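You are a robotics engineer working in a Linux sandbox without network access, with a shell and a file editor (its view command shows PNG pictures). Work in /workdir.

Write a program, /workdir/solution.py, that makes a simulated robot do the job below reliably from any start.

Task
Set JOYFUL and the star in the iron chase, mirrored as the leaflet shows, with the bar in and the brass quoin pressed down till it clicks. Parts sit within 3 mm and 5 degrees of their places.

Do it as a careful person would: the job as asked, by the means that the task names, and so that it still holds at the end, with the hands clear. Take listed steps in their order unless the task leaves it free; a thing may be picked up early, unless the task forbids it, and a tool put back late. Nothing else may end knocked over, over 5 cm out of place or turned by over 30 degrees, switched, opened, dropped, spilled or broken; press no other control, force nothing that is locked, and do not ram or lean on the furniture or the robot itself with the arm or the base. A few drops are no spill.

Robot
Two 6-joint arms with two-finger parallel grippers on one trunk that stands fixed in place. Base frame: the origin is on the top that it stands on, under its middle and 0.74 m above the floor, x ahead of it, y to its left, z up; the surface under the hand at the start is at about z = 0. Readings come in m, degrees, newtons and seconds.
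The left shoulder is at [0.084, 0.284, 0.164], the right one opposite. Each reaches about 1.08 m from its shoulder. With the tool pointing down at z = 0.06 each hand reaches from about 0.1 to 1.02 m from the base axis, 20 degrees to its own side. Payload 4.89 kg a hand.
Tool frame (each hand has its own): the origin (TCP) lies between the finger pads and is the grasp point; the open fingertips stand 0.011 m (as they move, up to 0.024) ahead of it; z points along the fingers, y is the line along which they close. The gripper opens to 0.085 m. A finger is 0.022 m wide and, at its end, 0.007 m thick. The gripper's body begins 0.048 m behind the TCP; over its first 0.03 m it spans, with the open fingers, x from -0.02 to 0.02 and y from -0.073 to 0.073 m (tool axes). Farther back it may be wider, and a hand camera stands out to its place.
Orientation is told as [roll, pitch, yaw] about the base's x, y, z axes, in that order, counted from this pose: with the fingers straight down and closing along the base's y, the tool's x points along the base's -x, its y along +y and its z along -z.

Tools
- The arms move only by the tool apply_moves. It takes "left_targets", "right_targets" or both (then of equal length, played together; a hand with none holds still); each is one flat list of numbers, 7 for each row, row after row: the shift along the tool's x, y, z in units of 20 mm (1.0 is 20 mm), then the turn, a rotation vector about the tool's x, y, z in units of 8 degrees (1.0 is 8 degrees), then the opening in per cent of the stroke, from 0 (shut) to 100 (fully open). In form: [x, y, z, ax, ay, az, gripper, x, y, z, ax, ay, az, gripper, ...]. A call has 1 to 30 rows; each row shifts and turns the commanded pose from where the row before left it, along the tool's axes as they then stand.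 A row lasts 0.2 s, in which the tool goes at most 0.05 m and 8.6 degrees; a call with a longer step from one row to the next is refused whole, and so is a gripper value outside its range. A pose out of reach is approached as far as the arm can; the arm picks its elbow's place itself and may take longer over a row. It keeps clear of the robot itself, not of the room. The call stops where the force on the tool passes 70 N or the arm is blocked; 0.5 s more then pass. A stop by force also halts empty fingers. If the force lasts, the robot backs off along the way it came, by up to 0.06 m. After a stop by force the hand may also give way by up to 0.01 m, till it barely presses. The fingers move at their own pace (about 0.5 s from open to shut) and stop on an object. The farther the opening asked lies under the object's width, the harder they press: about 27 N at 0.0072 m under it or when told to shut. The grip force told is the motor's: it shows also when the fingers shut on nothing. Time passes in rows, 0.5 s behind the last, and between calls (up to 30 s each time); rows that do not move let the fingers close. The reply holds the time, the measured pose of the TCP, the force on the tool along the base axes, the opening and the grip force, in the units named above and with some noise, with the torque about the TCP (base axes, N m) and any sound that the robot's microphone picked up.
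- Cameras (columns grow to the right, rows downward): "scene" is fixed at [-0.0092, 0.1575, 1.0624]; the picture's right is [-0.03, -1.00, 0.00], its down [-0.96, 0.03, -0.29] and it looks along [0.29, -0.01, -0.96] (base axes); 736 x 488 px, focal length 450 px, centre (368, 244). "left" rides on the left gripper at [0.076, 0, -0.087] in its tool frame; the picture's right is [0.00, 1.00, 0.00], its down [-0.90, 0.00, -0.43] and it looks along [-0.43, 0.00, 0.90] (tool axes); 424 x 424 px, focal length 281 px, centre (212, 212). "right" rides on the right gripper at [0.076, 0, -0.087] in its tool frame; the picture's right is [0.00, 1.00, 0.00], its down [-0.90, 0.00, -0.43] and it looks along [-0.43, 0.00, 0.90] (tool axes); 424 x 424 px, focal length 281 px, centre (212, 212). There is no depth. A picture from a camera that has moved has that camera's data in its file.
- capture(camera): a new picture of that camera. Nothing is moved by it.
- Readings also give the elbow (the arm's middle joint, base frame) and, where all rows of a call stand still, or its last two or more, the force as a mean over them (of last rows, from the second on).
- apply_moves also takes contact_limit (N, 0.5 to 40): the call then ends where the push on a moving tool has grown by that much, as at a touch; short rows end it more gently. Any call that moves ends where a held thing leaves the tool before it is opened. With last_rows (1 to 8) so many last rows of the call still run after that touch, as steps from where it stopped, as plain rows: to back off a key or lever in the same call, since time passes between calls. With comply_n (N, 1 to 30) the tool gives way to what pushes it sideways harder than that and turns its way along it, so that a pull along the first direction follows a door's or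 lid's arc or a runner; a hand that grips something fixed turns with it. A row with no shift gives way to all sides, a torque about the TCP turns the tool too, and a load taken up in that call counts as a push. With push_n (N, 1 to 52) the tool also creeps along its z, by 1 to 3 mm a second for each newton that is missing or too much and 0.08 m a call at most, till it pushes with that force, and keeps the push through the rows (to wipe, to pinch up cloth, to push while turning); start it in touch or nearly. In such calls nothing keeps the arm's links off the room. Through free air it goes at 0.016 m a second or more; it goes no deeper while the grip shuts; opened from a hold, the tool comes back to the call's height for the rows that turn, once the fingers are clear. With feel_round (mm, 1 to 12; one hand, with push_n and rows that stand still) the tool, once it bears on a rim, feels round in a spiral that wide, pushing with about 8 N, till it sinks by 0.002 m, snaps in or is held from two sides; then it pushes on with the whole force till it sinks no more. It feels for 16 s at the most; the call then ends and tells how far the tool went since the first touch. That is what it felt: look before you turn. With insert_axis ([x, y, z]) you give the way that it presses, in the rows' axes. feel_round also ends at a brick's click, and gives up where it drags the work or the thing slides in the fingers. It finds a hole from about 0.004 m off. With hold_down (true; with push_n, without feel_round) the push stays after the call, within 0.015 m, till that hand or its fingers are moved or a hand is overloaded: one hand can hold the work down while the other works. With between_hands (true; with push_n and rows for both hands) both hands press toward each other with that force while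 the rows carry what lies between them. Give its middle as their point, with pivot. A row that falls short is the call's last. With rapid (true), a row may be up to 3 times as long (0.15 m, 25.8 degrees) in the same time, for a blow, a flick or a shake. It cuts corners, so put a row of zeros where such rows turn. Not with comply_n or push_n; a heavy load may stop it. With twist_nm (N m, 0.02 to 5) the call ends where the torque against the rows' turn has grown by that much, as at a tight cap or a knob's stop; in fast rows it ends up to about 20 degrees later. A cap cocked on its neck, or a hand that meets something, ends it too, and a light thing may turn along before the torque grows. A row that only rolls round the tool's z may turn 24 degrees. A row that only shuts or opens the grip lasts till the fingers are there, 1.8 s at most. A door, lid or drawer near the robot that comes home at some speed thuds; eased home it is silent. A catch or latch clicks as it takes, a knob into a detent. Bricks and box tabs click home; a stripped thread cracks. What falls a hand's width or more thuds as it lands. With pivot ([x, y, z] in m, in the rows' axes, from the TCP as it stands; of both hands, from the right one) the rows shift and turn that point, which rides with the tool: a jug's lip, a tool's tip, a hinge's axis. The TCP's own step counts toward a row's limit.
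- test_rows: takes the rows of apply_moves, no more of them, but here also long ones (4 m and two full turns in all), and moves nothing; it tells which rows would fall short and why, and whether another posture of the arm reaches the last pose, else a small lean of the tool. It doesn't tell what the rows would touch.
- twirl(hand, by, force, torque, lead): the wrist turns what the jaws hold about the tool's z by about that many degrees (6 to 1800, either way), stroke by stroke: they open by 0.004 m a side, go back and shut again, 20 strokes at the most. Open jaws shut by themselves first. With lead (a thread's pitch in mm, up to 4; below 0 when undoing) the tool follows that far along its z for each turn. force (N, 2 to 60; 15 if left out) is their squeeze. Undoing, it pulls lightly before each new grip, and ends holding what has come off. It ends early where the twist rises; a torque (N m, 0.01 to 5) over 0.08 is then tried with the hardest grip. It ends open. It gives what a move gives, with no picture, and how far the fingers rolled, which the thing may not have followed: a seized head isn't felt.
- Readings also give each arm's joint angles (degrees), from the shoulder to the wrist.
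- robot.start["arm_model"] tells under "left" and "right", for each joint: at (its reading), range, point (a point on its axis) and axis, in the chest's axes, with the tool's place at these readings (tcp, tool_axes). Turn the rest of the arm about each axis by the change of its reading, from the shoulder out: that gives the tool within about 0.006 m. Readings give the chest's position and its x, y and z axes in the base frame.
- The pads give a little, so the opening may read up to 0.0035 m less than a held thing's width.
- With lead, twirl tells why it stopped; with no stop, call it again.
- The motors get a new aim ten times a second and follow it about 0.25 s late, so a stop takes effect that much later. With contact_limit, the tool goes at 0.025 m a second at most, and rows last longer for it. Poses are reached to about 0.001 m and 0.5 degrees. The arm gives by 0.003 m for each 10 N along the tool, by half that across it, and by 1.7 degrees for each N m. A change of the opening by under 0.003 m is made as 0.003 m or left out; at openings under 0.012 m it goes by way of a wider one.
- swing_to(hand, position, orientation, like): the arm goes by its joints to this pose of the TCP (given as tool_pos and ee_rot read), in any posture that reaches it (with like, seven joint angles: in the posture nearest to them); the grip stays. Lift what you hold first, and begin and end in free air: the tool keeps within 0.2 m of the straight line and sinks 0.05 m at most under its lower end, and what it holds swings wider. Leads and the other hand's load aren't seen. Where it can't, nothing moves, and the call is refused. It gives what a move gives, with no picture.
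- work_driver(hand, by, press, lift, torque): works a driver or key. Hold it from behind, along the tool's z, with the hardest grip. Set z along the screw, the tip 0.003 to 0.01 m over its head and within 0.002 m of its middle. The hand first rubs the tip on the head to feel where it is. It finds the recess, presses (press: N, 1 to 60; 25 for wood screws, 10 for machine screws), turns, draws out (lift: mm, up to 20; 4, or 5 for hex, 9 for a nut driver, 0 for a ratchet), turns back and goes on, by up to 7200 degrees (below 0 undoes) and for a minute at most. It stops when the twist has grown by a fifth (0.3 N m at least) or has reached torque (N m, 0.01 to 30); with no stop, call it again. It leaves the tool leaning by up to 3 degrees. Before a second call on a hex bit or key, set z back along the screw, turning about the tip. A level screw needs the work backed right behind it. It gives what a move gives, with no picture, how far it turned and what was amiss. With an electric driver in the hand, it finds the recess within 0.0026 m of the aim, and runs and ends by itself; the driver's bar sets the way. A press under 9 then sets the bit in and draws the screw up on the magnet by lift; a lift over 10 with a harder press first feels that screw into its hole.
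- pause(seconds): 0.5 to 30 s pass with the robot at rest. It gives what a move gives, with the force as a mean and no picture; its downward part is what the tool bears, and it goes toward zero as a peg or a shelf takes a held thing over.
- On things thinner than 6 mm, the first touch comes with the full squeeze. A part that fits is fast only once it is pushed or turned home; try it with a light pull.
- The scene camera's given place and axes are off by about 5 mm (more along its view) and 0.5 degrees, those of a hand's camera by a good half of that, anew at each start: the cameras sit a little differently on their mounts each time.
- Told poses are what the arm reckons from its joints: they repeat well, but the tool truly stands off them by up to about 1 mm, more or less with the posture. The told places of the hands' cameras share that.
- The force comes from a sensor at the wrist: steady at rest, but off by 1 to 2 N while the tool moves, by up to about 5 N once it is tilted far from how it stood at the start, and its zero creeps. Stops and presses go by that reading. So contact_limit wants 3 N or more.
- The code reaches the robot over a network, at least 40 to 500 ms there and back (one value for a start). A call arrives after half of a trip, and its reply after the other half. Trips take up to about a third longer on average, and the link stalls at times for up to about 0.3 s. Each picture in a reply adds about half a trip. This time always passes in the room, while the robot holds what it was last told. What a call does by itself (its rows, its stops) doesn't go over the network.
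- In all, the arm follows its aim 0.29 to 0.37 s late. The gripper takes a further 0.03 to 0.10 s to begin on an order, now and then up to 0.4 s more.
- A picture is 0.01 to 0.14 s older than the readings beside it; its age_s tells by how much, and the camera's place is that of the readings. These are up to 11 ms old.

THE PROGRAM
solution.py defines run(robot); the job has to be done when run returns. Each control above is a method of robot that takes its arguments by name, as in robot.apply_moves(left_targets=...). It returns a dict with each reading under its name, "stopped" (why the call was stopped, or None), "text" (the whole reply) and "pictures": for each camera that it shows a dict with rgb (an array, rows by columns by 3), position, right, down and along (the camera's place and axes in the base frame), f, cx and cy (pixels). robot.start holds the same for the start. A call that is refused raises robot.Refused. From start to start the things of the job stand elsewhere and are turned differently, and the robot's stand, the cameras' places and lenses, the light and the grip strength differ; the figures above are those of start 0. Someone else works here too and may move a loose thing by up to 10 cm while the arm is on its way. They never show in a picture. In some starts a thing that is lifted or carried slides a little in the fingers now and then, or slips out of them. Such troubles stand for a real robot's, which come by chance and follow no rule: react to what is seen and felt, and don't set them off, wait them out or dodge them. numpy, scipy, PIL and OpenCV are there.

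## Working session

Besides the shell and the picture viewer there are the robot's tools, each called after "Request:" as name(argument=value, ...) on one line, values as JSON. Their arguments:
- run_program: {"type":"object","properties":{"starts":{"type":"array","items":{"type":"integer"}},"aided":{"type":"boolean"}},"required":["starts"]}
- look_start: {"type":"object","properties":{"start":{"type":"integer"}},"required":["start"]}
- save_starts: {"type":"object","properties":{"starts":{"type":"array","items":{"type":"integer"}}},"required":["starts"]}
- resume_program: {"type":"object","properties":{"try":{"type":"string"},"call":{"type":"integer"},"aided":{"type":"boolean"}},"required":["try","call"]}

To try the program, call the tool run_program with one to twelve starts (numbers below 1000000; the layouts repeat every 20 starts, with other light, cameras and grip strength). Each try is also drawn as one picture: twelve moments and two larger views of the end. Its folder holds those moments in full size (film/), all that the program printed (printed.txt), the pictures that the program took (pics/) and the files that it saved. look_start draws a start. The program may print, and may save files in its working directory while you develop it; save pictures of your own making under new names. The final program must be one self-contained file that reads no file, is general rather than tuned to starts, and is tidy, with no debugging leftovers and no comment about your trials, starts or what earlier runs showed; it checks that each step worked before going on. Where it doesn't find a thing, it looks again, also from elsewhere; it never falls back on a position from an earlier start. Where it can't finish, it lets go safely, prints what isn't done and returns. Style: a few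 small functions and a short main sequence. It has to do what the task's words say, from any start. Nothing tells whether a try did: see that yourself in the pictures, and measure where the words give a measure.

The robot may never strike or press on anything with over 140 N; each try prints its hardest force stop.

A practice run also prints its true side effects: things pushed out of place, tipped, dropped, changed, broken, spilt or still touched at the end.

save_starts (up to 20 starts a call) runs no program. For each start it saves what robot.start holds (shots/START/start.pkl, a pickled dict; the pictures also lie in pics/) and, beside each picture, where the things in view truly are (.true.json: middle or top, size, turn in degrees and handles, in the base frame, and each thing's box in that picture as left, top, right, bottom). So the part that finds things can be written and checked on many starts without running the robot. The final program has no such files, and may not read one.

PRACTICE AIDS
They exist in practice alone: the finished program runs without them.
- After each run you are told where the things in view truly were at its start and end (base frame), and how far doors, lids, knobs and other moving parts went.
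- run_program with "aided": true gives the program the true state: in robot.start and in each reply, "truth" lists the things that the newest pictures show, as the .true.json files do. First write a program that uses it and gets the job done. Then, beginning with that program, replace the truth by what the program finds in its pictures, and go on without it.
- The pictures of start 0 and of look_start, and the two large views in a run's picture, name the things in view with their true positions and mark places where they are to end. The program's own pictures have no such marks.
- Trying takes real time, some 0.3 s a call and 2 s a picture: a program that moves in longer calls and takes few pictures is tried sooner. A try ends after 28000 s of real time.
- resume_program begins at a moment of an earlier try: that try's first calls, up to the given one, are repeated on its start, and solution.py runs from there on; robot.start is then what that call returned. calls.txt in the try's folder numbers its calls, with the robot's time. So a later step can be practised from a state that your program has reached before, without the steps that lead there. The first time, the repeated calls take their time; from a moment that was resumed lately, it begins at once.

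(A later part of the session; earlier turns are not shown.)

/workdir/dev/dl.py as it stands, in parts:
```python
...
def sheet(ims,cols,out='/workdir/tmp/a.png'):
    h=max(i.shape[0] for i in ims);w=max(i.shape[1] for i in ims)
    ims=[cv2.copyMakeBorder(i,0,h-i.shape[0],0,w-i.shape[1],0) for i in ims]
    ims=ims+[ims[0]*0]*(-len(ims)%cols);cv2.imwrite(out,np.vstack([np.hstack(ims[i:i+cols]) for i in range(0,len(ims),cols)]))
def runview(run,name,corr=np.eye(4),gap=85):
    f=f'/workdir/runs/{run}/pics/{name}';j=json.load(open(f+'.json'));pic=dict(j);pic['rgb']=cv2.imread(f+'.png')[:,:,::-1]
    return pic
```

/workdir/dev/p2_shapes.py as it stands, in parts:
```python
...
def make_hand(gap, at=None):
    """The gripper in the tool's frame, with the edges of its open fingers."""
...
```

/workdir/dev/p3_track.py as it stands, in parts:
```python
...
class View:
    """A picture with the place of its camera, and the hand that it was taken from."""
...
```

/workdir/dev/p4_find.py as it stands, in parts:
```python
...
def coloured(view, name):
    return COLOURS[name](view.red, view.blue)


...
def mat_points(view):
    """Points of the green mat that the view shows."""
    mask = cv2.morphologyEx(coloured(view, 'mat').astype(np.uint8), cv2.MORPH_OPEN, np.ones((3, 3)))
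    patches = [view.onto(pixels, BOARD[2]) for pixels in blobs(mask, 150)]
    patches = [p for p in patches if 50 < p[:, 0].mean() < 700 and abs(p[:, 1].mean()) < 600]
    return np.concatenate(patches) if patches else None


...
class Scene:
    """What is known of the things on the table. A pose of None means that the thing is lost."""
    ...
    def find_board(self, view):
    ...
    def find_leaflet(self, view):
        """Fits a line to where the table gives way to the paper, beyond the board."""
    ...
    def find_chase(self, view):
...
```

```bash
cd /workdir && cat dev/p7_work.py dev/x_run.py dev/dl.py dev/lg.sh dev/build.sh
```

```text
# ---------------------------------------------------------------- the work

# Where the tool stands over the chase, with yaw and pitch, while its camera is measured.
MOUNT_VIEWS = [((0, 45, 90), -90, 0), ((40, -20, 70), 0, 20), ((0, 45, 90), 0, 0),
               ((0, -45, 90), 90, 0), ((10, 0, 110), 45, 10), ((10, 0, 110), -45, 10)]


def note(*args):
    pass


class Worker:
    """Both arms at work on a scene. One of them moves while the other is parked."""

    def __init__(self, robot):
        self.robot, self.scene = robot, Scene()
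        self.planner = Planner(self.scene)
        self.arms = [Arm(robot, side) for side in ('right', 'left')]
        self.held, self.hold, self.views, self.surveys = None, None, [], 0

    @property
    def arm(self):
        return self.arms[0]

    # ------------------------------------------------------------ moving

    def try_travel(self, goal):
        """Goes to a pose if there is a free way within reach."""
        gap = self.arm.gap if self.held else self.arm.opening
        way = self.planner.way(self.arm, self.arm.aim, goal, gap, self.held, self.hold)
        if way is None or not self.arm.reaches(way):
            note('no way', self.arm.side, goal[:3, 3], way is None)
            return False
        if not self.arm.play(way + [goal] * 2):
            raise Trouble(f'the {self.arm.side} arm was stopped on its way')
        return True

    def travel(self, goal):
        if not self.try_travel(goal):
            raise Trouble(f'the {self.arm.side} arm finds no free way')

    def use(self, arm):
        if arm is not self.arm:
            self.travel(self.arm.parking)
            self.arms.reverse()

    # ------------------------------------------------------------ looking

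    def look_down(self, offset):
        """A view from high over this point of the board, or None where the arm cannot get there."""
        for back, height in ((0, 385), (40, 370), (90, 340)):
            eye = self.scene.board.pose[:3, 3] + (offset[0] - back, offset[1], height)
            tool = pointing((0, 0, 0), 0, 25)
            tool = shifted(tool, eye - (tool @ self.arm.mount)[:3, 3])
            if self.planner.room(self.arm, tool, [OPEN]) > 3 and self.try_travel(tool):
                return self.arm.look()
        return None

    def find_workplace(self):
        """Raises both arms out of the way and finds board, leaflet and chase."""
        scene = self.scene
        for arm in self.arms:
            if not (arm.move(raised(arm.aim, 400)) and arm.move(arm.parking)):
                raise Trouble(f'the {arm.side} arm cannot be raised')
        mat = mat_points(View(self.robot.capture(camera='scene')['pictures']['scene']))
        if mat is None:
            raise Trouble('the board is not to be seen')
        scene.board.pose = pose(np.percentile(mat, [2, 98], axis=0).mean(0))
        for arm, ahead in product(self.arms[:], (110, 80, 130)):
            self.use(arm)
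            view = self.look_down((ahead, 0))
            if view and scene.find_board(view) and scene.find_leaflet(view) and scene.find_chase(view):
                return
        raise Trouble('board, leaflet and chase are not all to be seen')

    def measure_camera(self, arm):
        """Finds how the camera sits on a hand, by looking at the chase from several sides."""
        self.use(arm)
        chase, views = self.scene.chase, []
        for at, yaw, pitch in MOUNT_VIEWS:
            if len(views) < 4 and self.try_travel(pointing(chase.pose[:3, 3] + at, yaw, pitch)):
                views.append(arm.look())
        correction, quality = fit_mount(views, chase) if len(views) > 2 else (None, 0)
        note('mount', arm.side, quality, chase.pose[:3, 3], heading(chase.pose))
        if quality < 0.6:
            self.scene.chase.pose = None
            raise Trouble(f'the {arm.side} camera could not be measured')
        arm.correction, arm.measured = correction, True
        chase.pose[2, 3] = BOARD[2] + PLATE

    def survey(self, wanted):
        """Looks over the whole board from above, with the other arm too if need be."""
        scene, views, self.views = self.scene, self.views, []
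        for part in scene.parts:
            part.pose = None if part.seat is None else part.pose
        for arm in self.arms[:]:
            self.use(arm)
            arm.grip(OPEN)
            self.surveys += 1
            ahead = (110, 60, 10)[self.surveys % 3 - 1]
            fresh = [view for side in (170, 0, -170)
                     for view in [self.look_down((ahead, side * arm.outward))] if view]
            fresh.sort(key=lambda view: abs(view.eye[1] - scene.board.pose[1, 3]))
            views = fresh + views
            if fresh:
                scene.review(fresh)
                scene.find_parts(views, [wanted])
            note('survey', *[f'{p.name}:{p.pose[:3, 3].round()}{heading(p.pose):.0f}/{angle(p.pose[:3, 2], Z):.0f}/{getattr(p, "likeness", 0):.2f}' for p in scene.parts if p.pose is not None and p.seat is None])
            if wanted.pose is not None:
                return
        raise Trouble(f'{wanted.name} is not to be seen')

    def measure(self, chase=True):
        """Measures in one picture how the part sits in the fingers, and where the chase is."""
        view, part, scene = self.arm.look(), self.held, self.scene
        part.pose = self.arm.tool @ self.hold
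        if chase and not scene.follow_chase([view]):
            raise Trouble('the chase is not where it was')
        fit = fit_in_hand(view, part, scene.hiding())
        note('in hand', part.name, 'fit %.2f' % fit, 'moved', (between(self.arm.tool, part.pose) - self.hold)[:3, 3], turn_of(between(self.arm.tool, part.pose) @ np.linalg.inv(self.hold)))
        if fit < 0.4:
            raise Trouble(f'{part.name} cannot be made out in the fingers')
        self.hold = between(self.arm.tool, part.pose)

    # ------------------------------------------------------------ handling

    def tool_for(self, frame):
        return frame @ np.linalg.inv(self.hold)

    def plan(self, part, goals):
        """The best transfer of a part to one of the goals that an arm really can make, or None."""
        for arm in self.arms[:]:
            for _, transfer in zip(range(4), self.planner.transfers(arm, part, goals)):
                self.use(arm)
                hold, width, _ = transfer.grasp
                tool, end = (frame @ np.linalg.inv(hold) for frame in (part.pose, transfer.goal))
                there = self.planner.way(arm, arm.aim, backed(tool, APPROACH), transfer.opening)
                over = there and self.planner.way(arm, shifted(tool, HOVER * Z),
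                                                  shifted(end, HOVER * Z), width, part, hold)
                if over and arm.reaches(there + [tool] * 3 + over + [end]):
                    return transfer
                note('plan rejected', arm.side, tool[:3, 3], there is None, over is None)
        return None

    def pick(self, part, transfer):
        arm, (hold, width, _) = self.arm, transfer.grasp
        arm.grip(transfer.opening)
        self.travel(backed(part.pose @ np.linalg.inv(hold), APPROACH))
        self.views = [arm.look()]
        before = part.pose
        if not self.scene.confirm(self.views, part):
            raise Trouble(f'{part.name} does not lie where it was seen')
        self.views, part.seat, tool = [], None, part.pose @ np.linalg.inv(hold)
        note('pick', part.name, arm.side, 'hold', hold[:3, 3], 'lean %.0f' % angle(tool[:3, 2], -Z), 'open', transfer.opening, 'like %.2f' % part.likeness, 'moved', (part.pose - before)[:3, 3], turn_of(between(before, part.pose)))
        if not (arm.move(backed(tool, 22), 8, 1) and arm.steer(tool, 3, contact_limit=6)):
            raise Trouble(f'the fingers touched something beside {part.name}')
        arm.grip(0)
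        note('gap', arm.gap, width)
        self.held, self.hold = part, squared(between(arm.tool, part.pose))
        if not -4 < arm.gap - width < 1.5:
            self.let_go(transfer.opening)
            raise Trouble(f'the fingers did not close on {part.name}')
        if not arm.move(shifted(arm.aim, HOVER * Z), 8):
            raise Trouble(f'{part.name} did not come up')

    def let_go(self, opening):
        """Opens the fingers and draws them back."""
        self.held.pose, self.held, self.hold = self.arm.tool @ self.hold, None, None
        self.arm.grip(opening)
        self.arm.move(backed(self.arm.aim, APPROACH), 8, 2)

    def lay(self, goal):
        """Puts the held part down on a free spot."""
        self.travel(self.tool_for(shifted(goal, HOVER * Z)))
        self.measure(chase=False)
        self.arm.steer(self.tool_for(shifted(goal, 5 * Z)), contact_limit=5)
        self.arm.steer(self.tool_for(shifted(goal, -1.5 * Z)), 1, contact_limit=4)
        self.let_go(self.arm.gap + 12)

    def entry(self, target, height, wanted, beside=0):
        """The pose at a height over a target in the chase that leaves the held part most room.

        Room beyond the wanted counts no more; that to other parts counts as larger by `beside`.
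        """
        part, scene = self.held, self.scene
        fingers = place(np.linalg.inv(self.hold), hand_skin(round(self.arm.gap))[0])
        points = place(shifted(target, height * Z), np.r_[part.skin, fingers])
        points = place(scene.chase.pose, points[points[:, 2] < BODY + 4])
        others = [other for other in scene.parts if other.seat is not None]

        def badness(shift):
            at = points + rotate(scene.chase.pose, shift)
            room = np.minimum(distance_to([scene.chase], at), distance_to(others, at) + beside)
            return np.log(np.mean(np.exp(-3 * np.minimum(room, wanted)))) + 0.02 * shift @ shift

        best = np.zeros(3)
        for step in (1.5, 0.5, 0.15):
            best = min(best + step * np.array(list(product(range(-2, 3), range(-2, 3), [0]))), key=badness)
        return shifted(target, best + height * Z)

    def in_chase(self):
        """Pose of the held part in the frame of the chase."""
        return between(self.scene.chase.pose, self.arm.tool @ self.hold)

    def steer_part(self, frame, step=2, **options):
        """Brings the held part to a pose in the chase. Tells whether nothing was in its way."""
        before = self.arm.force[2]
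        free = self.arm.steer(self.tool_for(self.scene.chase.pose @ frame), step, **options)
        now = self.in_chase()
        note('  steer', frame[:3, 3], 'err', (now - frame)[:3, 3], turn_of(between(frame, now)), 'F', self.arm.force)
        return free and self.arm.force[2] - before < 4

    def align(self, frame, within):
        """Brings the foot of the held part over a pose, by tilting where a whole mm is too much."""
        self.steer_part(frame)
        foot = -self.held.half[2] * Z
        for _ in range(5):
            miss = place(self.in_chase(), foot) - place(frame, foot)
            if (np.abs(miss[:2]) <= within).all():
                break
            miss = rotate(self.scene.chase.pose, miss * (np.abs(miss) > (*within, 99)))
            whole = np.round(miss) * (np.abs(miss) > 0.6)
            tilt = np.cross(Z, np.sign(miss) * (np.abs(miss) > 0.2)) / 2 * (not whole.any())
            self.arm.move(nudged(self.arm.aim, np.r_[-whole, tilt], np.eye(3)), rest=1)
            note('  align', place(self.in_chase(), foot) - place(frame, foot), whole, tilt, 'F', self.arm.force)

    def sink(self, height, step=1.5):
        """Lowers the held part straight down to a height in the chase, unless it meets something."""
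        before, drop = self.arm.force[2], self.in_chase()[2, 3] - height
        self.arm.move(shifted(self.arm.aim, -drop * Z), step, 1, contact_limit=6)
        note('  sink', '%.1f' % height, self.in_chase()[:3, 3], 'F', self.arm.force)
        return self.in_chase()[2, 3] < height + 1.5 and self.arm.force[2] - before < 6

    def enter(self, target, aside):
        """Lowers the held part, by sight, first beside the other parts and then within the walls."""
        name, floor = self.held.name, target[2, 3]
        self.measure()
        self.align(shifted(self.entry(target, 14, 3.5), (HOVER - 5 - 14) * Z), (1, 1))
        if not self.sink(floor + 16, 2):
            return False
        self.measure()
        low = shifted(self.entry(target, 4, 2, beside=name != 'bar'), aside * Y)
        within = {'quoin': (0.6, 0.3), 'bar': (0.7, 0.45)}.get(name, (0.7, 0.7))
        self.align(shifted(low, 10 * Z), within)
        return self.sink(floor + 6, 1) and self.sink(floor + 3)

    def insert(self, target):
        """Takes the held part to its place in the chase and lets it go there."""
        part, arm = self.held, self.arm
        self.travel(self.tool_for(self.scene.chase.pose @ shifted(target, HOVER * Z)))
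        for aside in (0, 0.6, -0.6, 1.2, -1.2):
            if self.enter(target, aside):
                break
            arm.move(shifted(arm.aim, (target[2, 3] + HOVER - self.in_chase()[2, 3]) * Z), 4, 2)
        else:
            raise Trouble(f'{part.name} does not go into its place')
        if part.name in TYPE:
            self.steer_part(shifted(target, 2.5 * Z), 1)
        self.sink(target[2, 3] - 0.5, 0.8)
        self.let_go(arm.gap + (6 if part.name == 'bar' else 10))
        if part.name == 'bar':
            self.close_up()
        views = [self.arm.look()]
        if not (self.scene.follow_chase(views) and self.scene.check_seat(views, part)):
            raise Trouble(f'{part.name} does not sit in its place')

    def advance(self, part):
        """Moves a part into the chase, or else to where it can be gripped better."""
        rolls = rolls_needed(part, part.pose)
        if rolls == 0:
            turns = [turn for turn in alike(part) if (part.pose @ turn)[2, 2] > 0]
            part.pose = part.pose @ turns[0]
            targets = [release_in_chase(part) @ turn for turn in alike(part) if turn[2, 2] > 0]
            transfer = self.plan(part, [self.scene.chase.pose @ target for target in targets])
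            if transfer:
                target = between(self.scene.chase.pose, transfer.goal)
                self.pick(part, transfer)
                return self.insert(target)
        for fewer in range(max(rolls - 1, 0), rolls + 1):
            goals = [goal for goal in self.planner.rests(part, fewer)
                     if fewer < rolls or np.linalg.norm((goal - part.pose)[:3, 3]) > 25]
            transfer = self.plan(part, goals)
            if transfer:
                self.pick(part, transfer)
                return self.lay(transfer.goal)
        raise Trouble(f'there is no way to grip {part.name}')

    def stand_over(self, frames, gap):
        """Brings an empty hand over the first of these tool poses that has room. Gives that pose."""
        for arm, frame in product(self.arms[:], frames):
            tool = self.scene.chase.pose @ frame
            if self.planner.room(arm, tool, [gap]) > 0.5:
                self.use(arm)
                arm.grip(gap)
                if self.try_travel(backed(tool, HOVER)):
                    return frame
        raise Trouble('no hand can get to the chase')

    def close_up(self):
        """Squeezes bar and row against the far wall, so that the quoin has room."""
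        near, far = INNER_X - BLOCK_LENGTH - BAR[0], INNER_X + WALL
        frame = self.stand_over([pointing(((near + far) / 2, y, 9.5 + tip_ahead(82)), yaw)
                                 for y in (0, 10, -10) for yaw in (90, -90)], 82)
        arm, scene = self.arm, self.scene
        if not scene.follow_chase([arm.look()]):
            raise Trouble('the chase is not where it was')
        arm.steer(backed(scene.chase.pose @ frame, 18))
        if not arm.steer(scene.chase.pose @ frame, 2, contact_limit=6):
            raise Trouble('the fingers do not get down beside the bar')
        for opening in (72, 65, far - near - 4):
            arm.grip(opening)
        note('squeeze', arm.gap, arm.force, arm.reply[arm.side + '_grip_force'])
        squeezed = arm.gap
        arm.grip(72)
        arm.move(backed(arm.aim, APPROACH), 6, 2)
        if squeezed > far - near + 2.5:
            raise Trouble('the bar does not close up to the row')

    def press(self, quoin):
        """Presses on the quoin with shut fingers. Tells whether it clicked."""
        top = place_in_chase(quoin)[:3, 3] + (0, 0, quoin.half[2] + tip_ahead(0))
        frame = self.stand_over([pointing(top + 5 * Z, yaw) for yaw in (0, 180, 90, -90)], 0)
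        arm, tool, clicked = self.arm, self.scene.chase.pose @ frame, False
        arm.steer(tool, 3, contact_limit=6)
        for force in (20, 35, 50):
            if not clicked and arm.tool[2, 3] < tool[2, 3] + 2:
                arm.play([arm.aim] * 8, push_n=force)
                clicked = arm.clicked
                note('press', force, arm.tool[2, 3] - tip_ahead(0), arm.force, clicked, arm.reply['stopped'], [l for l in arm.reply['text'].split('\n') if not l.startswith(('left', 'right', 'chest', 'time'))])
        arm.aim = arm.tool
        arm.move(backed(arm.aim, APPROACH), 6)
        return clicked

    def recover(self):
        """Gets the hand empty and clear after a trouble, and forgets where the loose parts lie."""
        arm, part = self.arm, self.held
        arm.play([arm.aim])
        if part and arm.gap > 8:
            self.put_aside(part)
        self.held = self.hold = None
        arm.move(raised(arm.aim, 120), 10)
        for part in self.scene.parts:
            part.pose = None if part.seat is None else part.pose

    def put_aside(self, part):
        """Puts the held part on a free spot, or where that fails on what is under it."""
        arm, rolls = self.arm, rolls_needed(part, self.arm.tool @ self.hold)
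        arm.move(raised(arm.aim, 90), 8)
        goals = sorted(self.planner.rests(part, rolls), key=lambda goal: np.linalg.norm(
            turn_of(between(arm.tool @ self.hold, goal))))
        for goal in goals[:9]:
            tool = self.tool_for(goal)
            if self.planner.room(arm, tool, [arm.gap], part) > 0 and self.try_travel(shifted(tool, HOVER * Z)):
                break
        arm.move(shifted(arm.aim, -(arm.tool @ self.hold)[2, 3] * Z), 1.5, contact_limit=6)
        self.let_go(arm.gap + 10)

    def next_step(self):
        """Does what is due next. Tells whether the job is done."""
        scene = self.scene
        loose = [part for part in scene.parts if part.seat is None]
        unmeasured = [arm for arm in self.arms if not arm.measured]
        if scene.chase.pose is None:
            self.find_workplace()
        elif unmeasured:
            self.measure_camera(unmeasured[-1])
        elif not loose:
            return self.press(scene.parts[-1])
        elif loose[0].pose is None:
            self.survey(loose[0])
        else:
            self.advance(loose[0])
        return False


def note(*args):
    import time
    with open('log.txt', 'a') as f, np.printoptions(precision=2, suppress=True, linewidth=250):
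        print('%4.0f' % (time.time() - T0), *args, file=f)


def run(robot):
    import time, pickle, traceback
    global T0
    T0 = time.time()
    worker, record, look = Worker(robot), [], Arm.look

    def spy(arm):
        view = look(arm)
        s = worker.scene
        record.append(dict(rgb=view.rgb.astype('u1'), told=view.told, f=view.focal, corr=arm.correction, tool=arm.tool, gap=arm.gap, side=arm.side,
                           held=worker.held and worker.held.name, hold=worker.hold, tag=traceback.extract_stack()[-2].name,
                           poses={t.name: t.pose for t in [s.board, s.leaflet, s.chase, *s.parts]}, seats={p.name: p.seat for p in s.parts}))
        note('LOOK', len(record) - 1, record[-1]['tag'])
        return view
    Arm.look = spy
    troubles = 0
    try:
        for _ in range(60):
            try:
                if worker.next_step():
                    print('done')
                    break
            except Trouble as trouble:
                note('TROUBLE', trouble)
                print(trouble)
                troubles += 1
                worker.recover()
                if troubles > 5:
                    break
        worker.arm.grip(OPEN)
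        worker.try_travel(worker.arm.parking)
    finally:
        pickle.dump(record, open('record.pkl', 'wb'))
import sys,glob,pickle,json,time,re
src=''.join(open(f).read() for f in sorted(glob.glob('/workdir/dev/p[1-9]_*.py')))
open('/workdir/tmp/_lib.py','w').write(src);sys.path.insert(0,'/workdir/tmp')
from _lib import *
import _lib
np.set_printoptions(suppress=True,linewidth=200,precision=2)
def truth(s):
    T={}
    for c in('scene','left','right'):
        for t in json.load(open(f'/workdir/shots/{s%20}/pics/000_{c}.true.json'))['things']:
            n=t['name'];k=n.split()[1].upper() if n.startswith('letter ') else 'star' if 'star' in n else n.split()[-1];T[k]=t
    return T
def mkview(o,corr=np.eye(4)):
    tool=camera_pose(o['pic'])@np.linalg.inv(o['mount'])
    return View(o['pic'],corr,make_hand(o['gap'],tool))
def draw(view,things,sc=2,boxes=(),crop=None):
    im=cv2.resize(view.rgb[:,:,::-1].astype('u1'),None,fx=sc,fy=sc,interpolation=cv2.INTER_CUBIC)
    for t in things:
        if t.pose is None or not len(t.edges):continue
        P,n,off,w=match_edges(view,t,1.5,[view.hand]+[k for k in things if k.pose is not None and k.name!='hand'])
        for p,o,k in zip(view.project(P),off,w):
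            cv2.circle(im,tuple(((p+.5)*sc*8-4).round().astype(int)),8,(0,255,0) if k>.2 and abs(o)<.7 else (0,0,255) if k>.2 else (255,0,255),-1,cv2.LINE_AA,3)
    for t in boxes:
        for b in t.boxes:
            uv=view.project(place(t.pose,corners(b)));h=cv2.convexHull(np.clip((uv+.5)*sc,-9e3,9e3).astype('i4'));cv2.polylines(im,[h],True,(255,255,0),1)
    if im.shape[0]==im.shape[1]: im=im[::-1,::-1].copy()
    return im
def sheet(ims,cols,out='/workdir/tmp/a.png'):
    h=max(i.shape[0] for i in ims);w=max(i.shape[1] for i in ims)
    ims=[cv2.copyMakeBorder(i,0,h-i.shape[0],0,w-i.shape[1],0) for i in ims]
    ims=ims+[ims[0]*0]*(-len(ims)%cols);cv2.imwrite(out,np.vstack([np.hstack(ims[i:i+cols]) for i in range(0,len(ims),cols)]))
def runview(run,name,corr=np.eye(4),gap=85):
    f=f'/workdir/runs/{run}/pics/{name}';j=json.load(open(f+'.json'));pic=dict(j);pic['rgb']=cv2.imread(f+'.png')[:,:,::-1]
    return pic
#!/bin/bash
# lg.sh pattern [grep regex]
for d in /workdir/runs/$1; do echo "== $(basename $d)"; grep -E "${2:-.}" $d/log.txt | sed 's/stopped in row [0-9]* ([a-z ]*): /STOP /; s/the force on the tool changed.*//; s/  */ /g; s/\[ /[/g; s/ \]/]/g' | cut -c1-${W:-190}; done
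#!/bin/bash
# usage: build.sh [extra files]; joins the pieces into solution.py
cd /workdir; cat dev/p[1-9]_*.py "$@" > solution.py; python -m py_compile solution.py && wc -l solution.py
```

```bash
cd /workdir && dev/lg.sh '014_start[024]' | head -60; ls runs/014_start0 runs/014_start0/pics | head -50
```

```text
== 014_start0
 5 LOOK 0 look_down
 6 LOOK 1 look_down
 7 LOOK 2 look_down
 10 LOOK 3 look_down
 13 LOOK 4 look_down
 14 LOOK 5 look_down
 14 TROUBLE board, leaflet and chase are not all to be seen
 19 LOOK 6 look_down
 20 LOOK 7 look_down
 22 LOOK 8 look_down
 25 LOOK 9 look_down
 26 LOOK 10 look_down
 27 LOOK 11 look_down
 27 TROUBLE board, leaflet and chase are not all to be seen
 33 LOOK 12 look_down
 34 LOOK 13 look_down
 35 LOOK 14 look_down
 38 LOOK 15 look_down
 39 LOOK 16 look_down
 40 LOOK 17 look_down
 40 TROUBLE board, leaflet and chase are not all to be seen
 46 LOOK 18 look_down
 47 LOOK 19 look_down
 48 LOOK 20 look_down
 51 LOOK 21 look_down
 52 LOOK 22 look_down
 53 LOOK 23 look_down
 53 TROUBLE board, leaflet and chase are not all to be seen
 59 LOOK 24 look_down
 61 LOOK 25 look_down
 62 LOOK 26 look_down
 65 LOOK 27 look_down
 66 LOOK 28 look_down
 67 LOOK 29 look_down
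 67 TROUBLE board, leaflet and chase are not all to be seen
 73 LOOK 30 look_down
 74 LOOK 31 look_down
 75 LOOK 32 look_down
 78 LOOK 33 look_down
 79 LOOK 34 look_down
 80 LOOK 35 look_down
 80 TROUBLE board, leaflet and chase are not all to be seen
== 014_start2
 5 LOOK 0 look_down
 6 LOOK 1 look_down
 8 LOOK 2 look_down
 12 LOOK 3 look_down
 13 LOOK 4 look_down
 14 LOOK 5 look_down
 14 TROUBLE board, leaflet and chase are not all to be seen
 20 LOOK 6 look_down
 21 LOOK 7 look_down
 22 LOOK 8 look_down
 26 LOOK 9 look_down
 27 LOOK 10 look_down
 28 LOOK 11 look_down
 28 TROUBLE board, leaflet and chase are not all to be seen
 34 LOOK 12 look_down
 36 LOOK 13 look_down
runs/014_start0:
calls.txt
film
film.png
log.txt
pics
printed.txt
record.pkl
solution.py

runs/014_start0/pics:
000_left.json
000_left.png
000_right.json
000_right.png
000_scene.json
000_scene.png
006_scene.json
006_scene.png
009_right.json
009_right.png
013_right.json
013_right.png
016_right.json
016_right.png
022_left.json
022_left.png
025_left.json
025_left.png
029_left.json
029_left.png
037_scene.json
037_scene.png
040_left.json
040_left.png
043_left.json
043_left.png
047_left.json
047_left.png
053_right.json
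053_right.png
056_right.json
056_right.png
059_right.json
059_right.png
067_scene.json
067_scene.png
070_right.json
070_right.png
074_right.json
```

```bash
cd /workdir && W=260 dev/lg.sh '014_start3' | grep -v -E 'steer|align|LOOK|fits' | head -120
```

```text
== 014_start3
 21 mount left 0.8078175895765473 [214.44 -74.69 13.36] -0.08734514329338826
 33 mount right 0.8793342579750347 [215.6 -74.82 13.65] 0.030255891740035235
 40 chase fit 0.85 810 [216.16 -74.7 13.] -0.04 moved [0.56 0.12 0.]
 44 survey J:[275. 107. 19.]-164/0/0.80 O:[202. 65. 19.]107/0/0.82 Y:[353. 184. 19.]120/0/0.74 F:[267. -243. 19.]-31/0/0.79 U:[296. 183. 19.]137/0/0.71 L:[364. -200. 19.]-39/0/0.73 star:[372. 79. 19.]-89/0/0.84 bar:[396. -58. 15.]7/19/0.79 quoin:[302. -75. 19.
 52 pick J right hold [-0. 0. 27.78] lean 0 open 32.0 like 0.78 moved [0.3 -0.9 0.01] [0. -0.01 0.01]
 55 gap 18.0 18.0
 63 chase fit 0.77 121 [215.44 -74.67 13.] -0.08 moved [-0.72 0.03 0.]
 63 in hand J fit 0.60 moved [-1.24 -0.03 -0.87] [-0. -2.28 -0.]
 66 sink 26.7 [15.65 -78.65 26.85] F [0. 0.2 -0.2]
 66 chase fit 0.72 104 [215.43 -74.69 13.] -0.09 moved [-0.02 -0.02 0.]
 66 in hand J fit 0.69 moved [-0.02 -0.02 -0.] [-0. -0. -0.]
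 69 sink 16.7 [16.6 -80.34 17.05] F [0. 0.7 0.1]
 70 sink 13.7 [16.6 -80.14 13.85] F [0.1 0.2 0.]
 73 SHORT [1.08 -0.68 -3.28] [0.3 0.4 1.2] STOP 
 73 sink 10.2 [18.35 -81.53 11.95] F [0.3 0.4 1.2]
 76 chase fit 0.77 136 [215.51 -74.68 13.] -0.18 moved [0.08 0.01 0.]
 76 SEAT J fit 0.83 score 0.83 81 [-0.1 0.3 0.] [0. -0. -0.04] free 0.89 [-0.36 0.31 0.94] [0.07 -1.45 -0.01]
 79 pick O right hold [-0. 0. 26.55] lean 0 open 50.0 like 0.66 moved [-0.46 -0.53 0.02] [-0. 0. 0.32]
 82 gap 36.0 36.0
 87 chase fit 0.77 120 [215.67 -74.48 13.] -0.04 moved [0.16 0.2 0.]
 88 in hand O fit 0.54 moved [0.48 0.01 -1.09] [-0. -2.8 0.]
 91 sink 26.6 [15.74 -53.62 26.63] F [0. 0.6 -0.1]
 92 chase fit 0.67 129 [215.85 -74.99 13.] -0.11 moved [0.19 -0.51 0.]
 92 in hand O fit 0.59 moved [0.04 0. -0.] [-0. -0. 0.]
 97 sink 16.6 [16.33 -56.46 17.03] F [0.3 0. -0.2]
 98 sink 13.7 [16.43 -56.56 13.73] F [0.1 0.3 -0.3]
 101 SHORT [1.01 -1.07 -2.72] [-0.8 0.8 0.5] STOP 
 101 sink 10.2 [17.82 -56.75 12.63] F [-0.8 0.8 0.5]
 103 chase fit 0.70 201 [216.13 -74.75 13.] -0.05 moved [0.28 0.25 0.]
 103 SEAT O fit 0.66 score 0.66 113 [0.22 1.04 0.] [-0. 0. 0.04] free 0.71 [0.19 1.22 1.36] [-1.16 -0.23 0.12]
 107 pick Y right hold [-2.5 0. 26.55] lean 0 open 50.0 like 0.68 moved [-0.69 -0.97 0.01] [-0.01 -0. 0.22]
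 110 gap 36.0 36.0
 115 chase fit 0.64 168 [215.98 -74.55 13.01] 0.02 moved [-0.15 0.2 0.]
 115 in hand Y fit 0.59 moved [0.89 -0.01 0.] [-0. 0. -0.]
 118 sink 26.6 [15.62 -25.67 27.26] F [-0.4 0.3 0.]
 119 chase fit 0.58 191 [215.9 -74.7 13.01] -0.09 moved [-0.09 -0.16 0.]
 119 in hand Y fit 0.56 moved [-0.02 -0. -0.01] [-0. 0. -0.]
 124 sink 16.6 [17.15 -27.9 16.66] F [-0.5 0.3 0.1]
 125 sink 13.6 [17.09 -27.6 13.96] F [-0.4 0.7 2.]
 128 SHORT [0.04 0.15 -4.55] [-0.3 1.4 2.] STOP 
 128 sink 10.1 [17.65 -29. 13.86] F [-0.3 1.4 2.]
 130 chase fit 0.65 271 [215.79 -75.29 13.01] -0.00 moved [-0.1 -0.58 0.]
 130 SEAT Y fit 0.70 score 0.70 85 [0.29 1.49 -0.] [-0. 0. 0.23] free 0.77 [0.25 1.66 1.15] [-1.28 -0.11 0.15]
 133 pick F right hold [-2.5 0. 26.55] lean 0 open 50.0 like 0.81 moved [-0.17 -1.01 0.01] [-0.01 -0. 0.04]
 136 gap 36.0 36.0
 141 chase fit 0.66 260 [215.89 -75.16 13.01] -0.01 moved [0.1 0.13 0.]
 141 in hand F fit 0.58 moved [-0.39 0.01 -0.] [-0. -0.01 0.]
 144 sink 26.6 [16.06 -1.05 26.25] F [-0.2 0.2 0.1]
 145 chase fit 0.61 247 [215.82 -74.6 13.01] -0.05 moved [-0.07 0.56 0.]
 145 in hand F fit 0.56 moved [1.04 -0. -1.22] [-0. -6.18 -0.]
 150 sink 16.6 [16.49 -2.66 16.41] F [-0.1 -0.4 0.2]
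 151 sink 13.7 [16.39 -2.57 13.51] F [0.8 -0.1 0.]
 154 SHORT [1.64 -0.34 -2.83] [0. 1.6 0.9] STOP 
 154 sink 10.2 [17.99 -4.43 13.21] F [0. 1.6 0.9]
 156 chase fit 0.65 356 [215.77 -74.93 13.01] -0.04 moved [-0.05 -0.33 0.]
 156 SEAT F fit 0.82 score 0.82 94 [0.2 2.18 -0.] [-0. 0. 0.32] free 0.91 [0.17 2.47 1.16] [-1.56 -0.11 0.08]
 161 pick U right hold [-2.5 0. 26.55] lean 0 open 50.0 like 0.57 moved [-0.27 -0.68 0.01] [0. 0. -0.43]
 164 gap 36.0 36.0
 167 SHORT [156.43 40.46 3.44] [0. 0.8 -0.2] STOP the held thing left the tool; the commanded pose is now the measured one
 167 TROUBLE the right arm was stopped on its way
 174 chase fit 0.77 1547 [216.24 -74.9 13.01] -0.07 moved [0.46 0.03 0.]
 176 survey U:[276. 134. 19.]110/0/0.86 L:[364. -200. 19.]-39/0/0.67 star:[373. 79. 20.]-90/2/0.87 bar:[396. -58. 15.]7/19/0.82 quoin:[302. -75. 19.]-0/0/0.76
 180 pick U right hold [-2.5 0. 26.55] lean 0 open 50.0 like 0.66 moved [-0.27 -0.56 0.02] [0. -0. -0.4]
 182 gap 36.0 36.0
 187 chase fit 0.65 284 [215.85 -74.92 13.01] -0.08 moved [-0.38 -0.03 0.]
 187 in hand U fit 0.50 moved [0.39 0.01 -1.17] [-0. 4.1 0.]
 190 sink 26.6 [18.26 24.18 27.22] F [-0.3 0.6 -0.1]
 191 chase fit 0.57 208 [215.79 -74.94 13.02] 0.03 moved [-0.06 -0.02 0.]
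 191 in hand U fit 0.51 moved [1.36 -0. 1.11] [-0. -10.71 0.]
 195 sink 16.6 [16.39 22.78 16.67] F [-0.2 -0.4 -0.2]
 196 SHORT [-0.55 0.09 0.22] [0.3 -0.2 0.] STOP 
 196 sink 13.7 [16.89 23.42 14.18] F [0.3 -0.2 0.]
 199 SHORT [1.63 -0.41 -5.18] [0.6 2.8 0.] STOP 
 199 sink 10.2 [17.49 21.47 14.38] F [0.6 2.8 0.]
 201 chase fit 0.64 388 [216.04 -75.08 13.02] -0.04 moved [0.24 -0.14 0.]
 201 SEAT U fit 0.79 score 0.79 104 [-0.22 2.73 -0.] [-0. 0. 0.31] free 0.85 [-0.2 2.92 1.01] [-1.45 0.05 -0.17]
 207 pick L right hold [2.5 -0. 28.93] lean 15 open 50.0 like 0.87 moved [-1.28 -0.3 0.01] [0. 0. 0.92]
 210 gap 36.0 36.0
 215 chase fit 0.63 367 [215.63 -75.63 13.02] 0.06 moved [-0.4 -0.55 0.]
 215 in hand L fit 0.72 moved [0.24 -0.02 -0.87] [-0. -0.87 -0.]
 218 sink 26.6 [19.81 49.49 26.41] F [-0.5 2.1 -0.4]
 219 chase fit 0.60 348 [215.22 -75.63 13.02] 0.07 moved [-0.42 0. 0.]
 219 in hand L fit 0.66 moved [-0.05 -0.01 -0.01] [0. -0. -0.]
 222 sink 16.6 [16.24 47.64 16.4] F [-0.1 2.4 -0.5]
 223 sink 13.7 [16.14 47.64 14.1] F [-1. 2.2 -0.7]
 226 sink 10.2 [18.19 45.38 11.48] F [-1.3 3.1 2.4]
 228 chase fit 0.60 374 [215.34 -75.55 13.02] 0.01 moved [0.12 0.08 -0.]
 228 SEAT L fit 0.92 score 0.92 40 [0.15 0.76 -0.] [-0. -0. -0.01] free 0.91 [0.1 0.39 1.15] [-0.55 0.14 -0.07]
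 231 pick star right hold [-0. -0. 26.55] lean 2 open 50.0 like 0.78 moved [-1.57 -0.59 0.59] [0.75 -2.06 -0.09]
 235 gap 36.0 36.0
 239 chase fit 0.59 284 [215.54 -75.92 13.02] 0.03 moved [0.2 -0.36 0.]
 239 in hand star fit 0.63 moved [-0.04 -0.02 -0.] [-0. -0. -0.]
 242 sink 26.6 [16.02 75.05 26.68] F [0. 0.2 -0.4]
 243 chase fit 0.52 267 [215.65 -75.83 13.02] 0.14 moved [0.11 0.09 0.]
 243 in hand star fit 0.66 moved [0.71 -0. 0.02] [-0. -0. -0.]
 246 sink 16.6 [16.85 73.12 16.56] F [0. 0.5 -0.2]
 247 sink 13.7 [16.85 73.52 13.56] F [-0.1 0.5 -0.2]
 250 SHORT [2.04 0.17 -3.58] [-1.3 0.6 0.9] STOP 
 250 sink 10.2 [18. 72.71 13.16] F [-1.3 0.6 0.9]
 252 chase fit 0.59 297 [215.79 -75.77 13.02] 0.08 moved [0.14 0.06 0.]
 252 SEAT star fit 0.75 score 0.75 64 [0.31 0.95 -0.] [0. 0. -0.08] free 0.84 [0.19 0.08 1.46] [-1.24 0.12 -0.08]
 260 TROUBLE there is no way to grip bar
 271 chase fit 0.75 1619 [216.26 -75.27 13.02] -0.06 moved [0.47 0.5 0.]
 272 survey bar:[396. -58. 16.]6/19/0.84 quoin:[303. -75. 19.]-0/0/0.77
 280 TROUBLE there is no way to grip bar
 291 chase fit 0.72 1955 [216.23 -75.18 13.02] -0.03 moved [-0.03 0.09 0.]
 294 survey bar:[396. -58. 15.]7/19/0.78 quoin:[302. -75. 19.]-0/0/0.58
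 302 TROUBLE there is no way to grip bar
 314 chase fit 0.77 1931 [216.19 -75.24 13.03] -0.05 moved [-0.04 -0.06 0.]
 315 survey bar:[396. -59. 16.]7/19/0.80 quoin:[302. -75. 19.]0/0/0.75
 323 TROUBLE there is no way to grip bar
 334 chase fit 0.80 1583 [216.29 -75.21 13.03] -0.06 moved [0.09 0.03 0.]
 335 survey bar:[396. -59. 16.]7/19/0.84 quoin:[303. -75. 19.]-0/0/0.76
 344 TROUBLE there is no way to grip bar
```

```bash
cd /workdir && cat > dev/rec.py <<'EOF'
from dl import *
def load(run): return pickle.load(open(f'/workdir/runs/{run}/record.pkl','rb'))
def rview(r,corr=None):
    T=r['told'];pic=dict(rgb=r['rgb'],f=r['f'],cx=212,cy=212,position=T[:3,3]/1000,right=T[:3,0],down=T[:3,1],along=T[:3,2])
    return View(pic,r['corr'] if corr is None else corr,make_hand(r['gap'],r['tool']))
def rscene(r):
    s=Scene()
    for t in [s.board,s.leaflet,s.chase,*s.parts]: t.pose=r['poses'][t.name]
    for p in s.parts: p.seat=r['seats'][p.name]
    return s
EOF
cat > dev/t8.py <<'EOF'
from rec import *
ims=[]
for run in ('014_start0','014_start2','014_start4'):
    R=load(run)
    for r in R[:6:3]:
        v=rview(r);s=rscene(r)
        pts=mat_points(v);c,size,yaw=cv2.minAreaRect(np.float32(pts[:,:2]))
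        print(run,v.eye,c,size,yaw,s.find_board(v),s.find_leaflet(v),s.find_chase(v))
        im=v.rgb[:,:,::-1].astype('u1').copy();m=coloured(v,'mat');im2=im.copy();im2[m]=(255,0,255)
        ims+= [im[::-1,::-1],im2[::-1,::-1]]
sheet(ims,4)
EOF
export OMP_NUM_THREADS=1; python dev/t8.py
```

```text
014_start0 [328.   74.4 392.4] (269.7135009765625, 9.094345092773438) (235.77996826171875, 446.4051208496094) 0.16324679553508759 False True True
014_start0 [327.8  74.6 392.3] (265.5049133300781, 10.699493408203125) (239.96128845214844, 447.4533996582031) 0.11039192974567413 False True True
014_start2 [411.5  52.5 393.5] (311.0772705078125, -1.724853515625) (472.5814208984375, 240.93743896484375) 89.70484924316406 False True True
014_start2 [411.7  52.4 392.8] (315.72674560546875, -1.5547027587890625) (474.0599670410156, 237.87794494628906) 89.9034423828125 False True True
014_start4 [348.6  73.2 392.8] (313.81414794921875, -68.59487915039062) (298.0758972167969, 235.28118896484375) 89.982177734375 False False False
014_start4 [348.5  73.8 393.4] (313.7435607910156, -68.32374572753906) (233.96896362304688, 302.3183288574219) 0.10554733872413635 False False False
```

View /workdir/tmp/a.png

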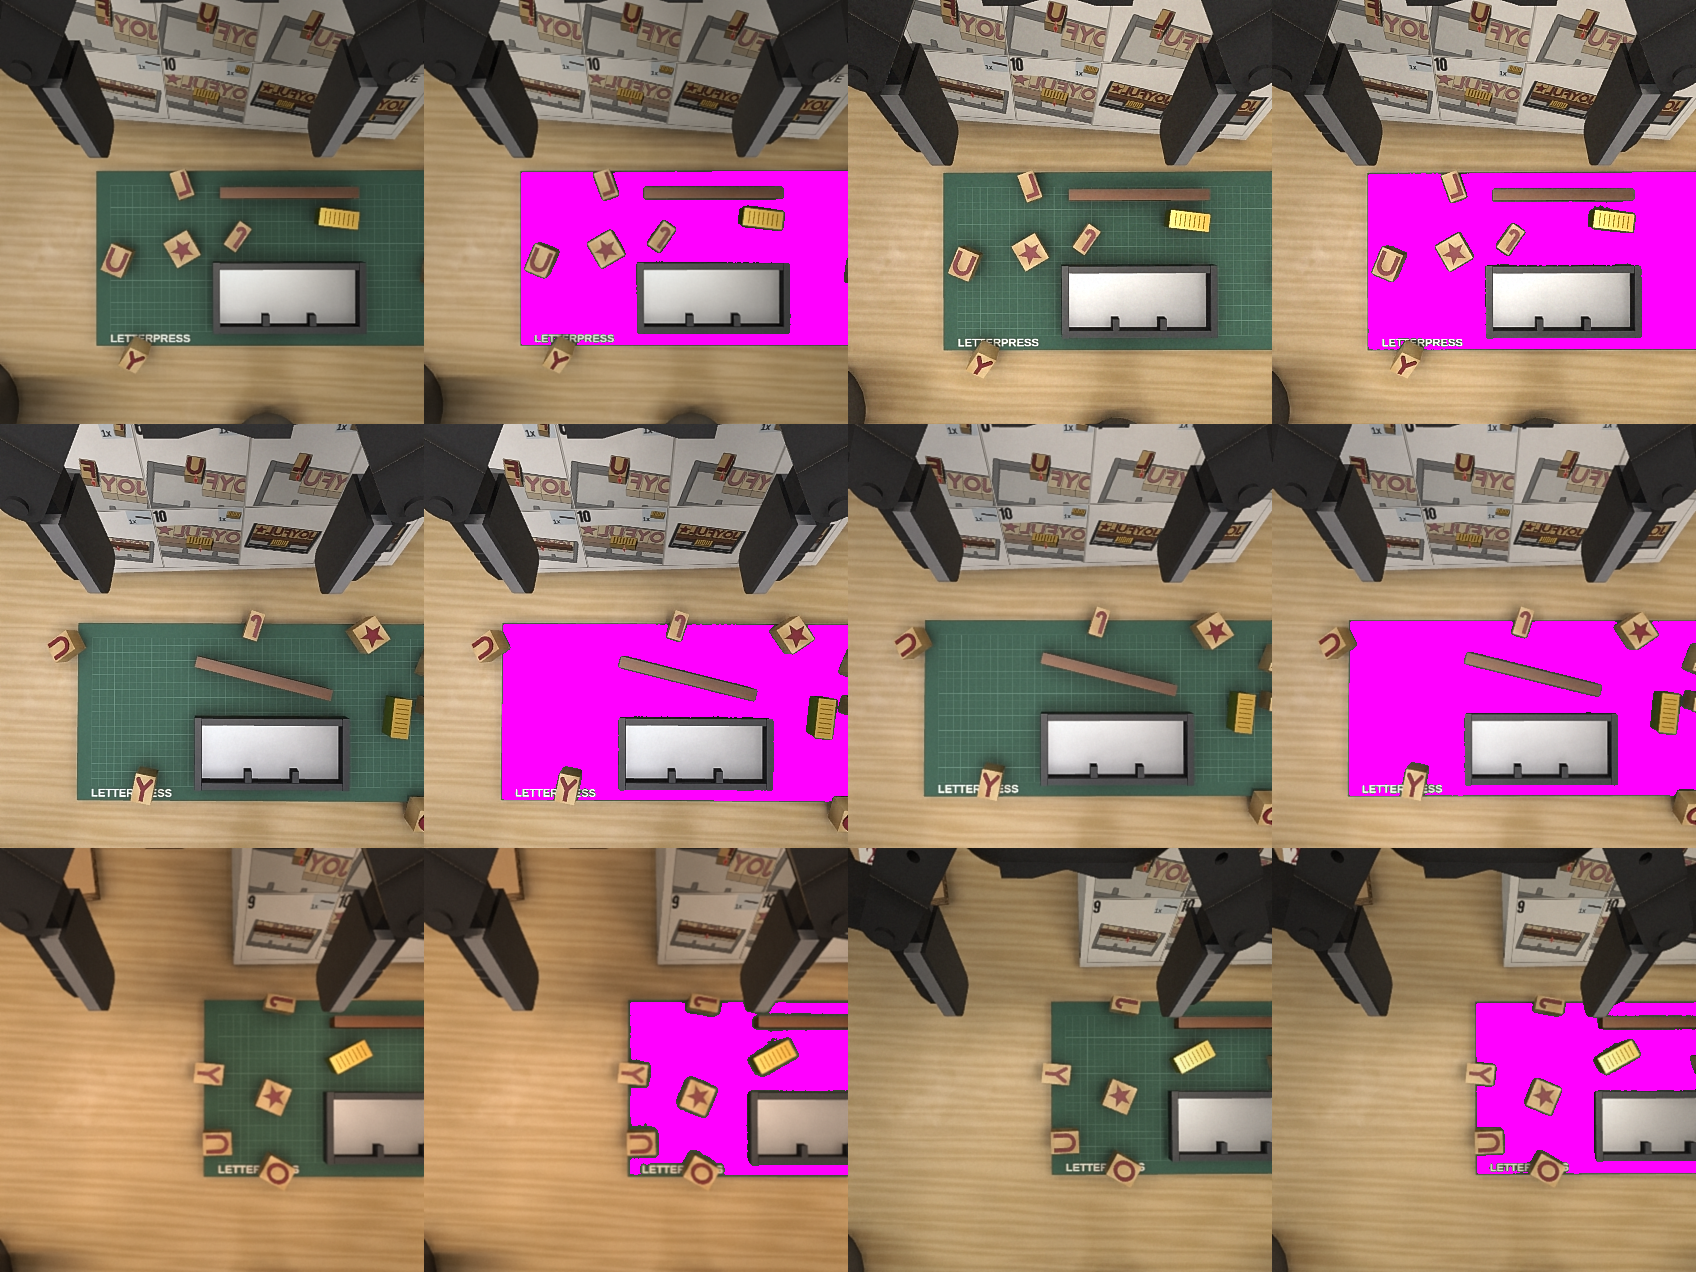

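```bash
cd /workdir && cat > dev/t8.py <<'EOF'
from rec import *
ims=[]
for run in ('014_start0','014_start2','014_start4','014_start3'):
    v=View(runview(run,'006_scene')) if glob.glob(f'/workdir/runs/{run}/pics/006_scene.png') else None
    if v is None:
        f=sorted(glob.glob(f'/workdir/runs/{run}/pics/*_scene.png'))[1];v=View(runview(run,f.split('/')[-1][:-4]))
    pts=mat_points(v);print(np.percentile(pts,[2,98],axis=0))
    im=v.rgb[:,:,::-1].astype('u1').copy();m=coloured(v,'mat');im2=im.copy();im2[m]=(255,0,255)
    ims+= [im,im2]
sheet(ims,2)
EOF
export OMP_NUM_THREADS=1; python dev/t8.py
```

```text
[[  72.53 -288.22    8.  ]
 [ 364.67  437.91    8.  ]]
[[ 191.23 -258.      8.  ]
 [ 413.69  362.44    8.  ]]
[[  58.18 -422.98    8.  ]
 [ 419.21  569.44    8.  ]]
[[ 153.22 -328.06    8.  ]
 [ 380.42  156.36    8.  ]]
```

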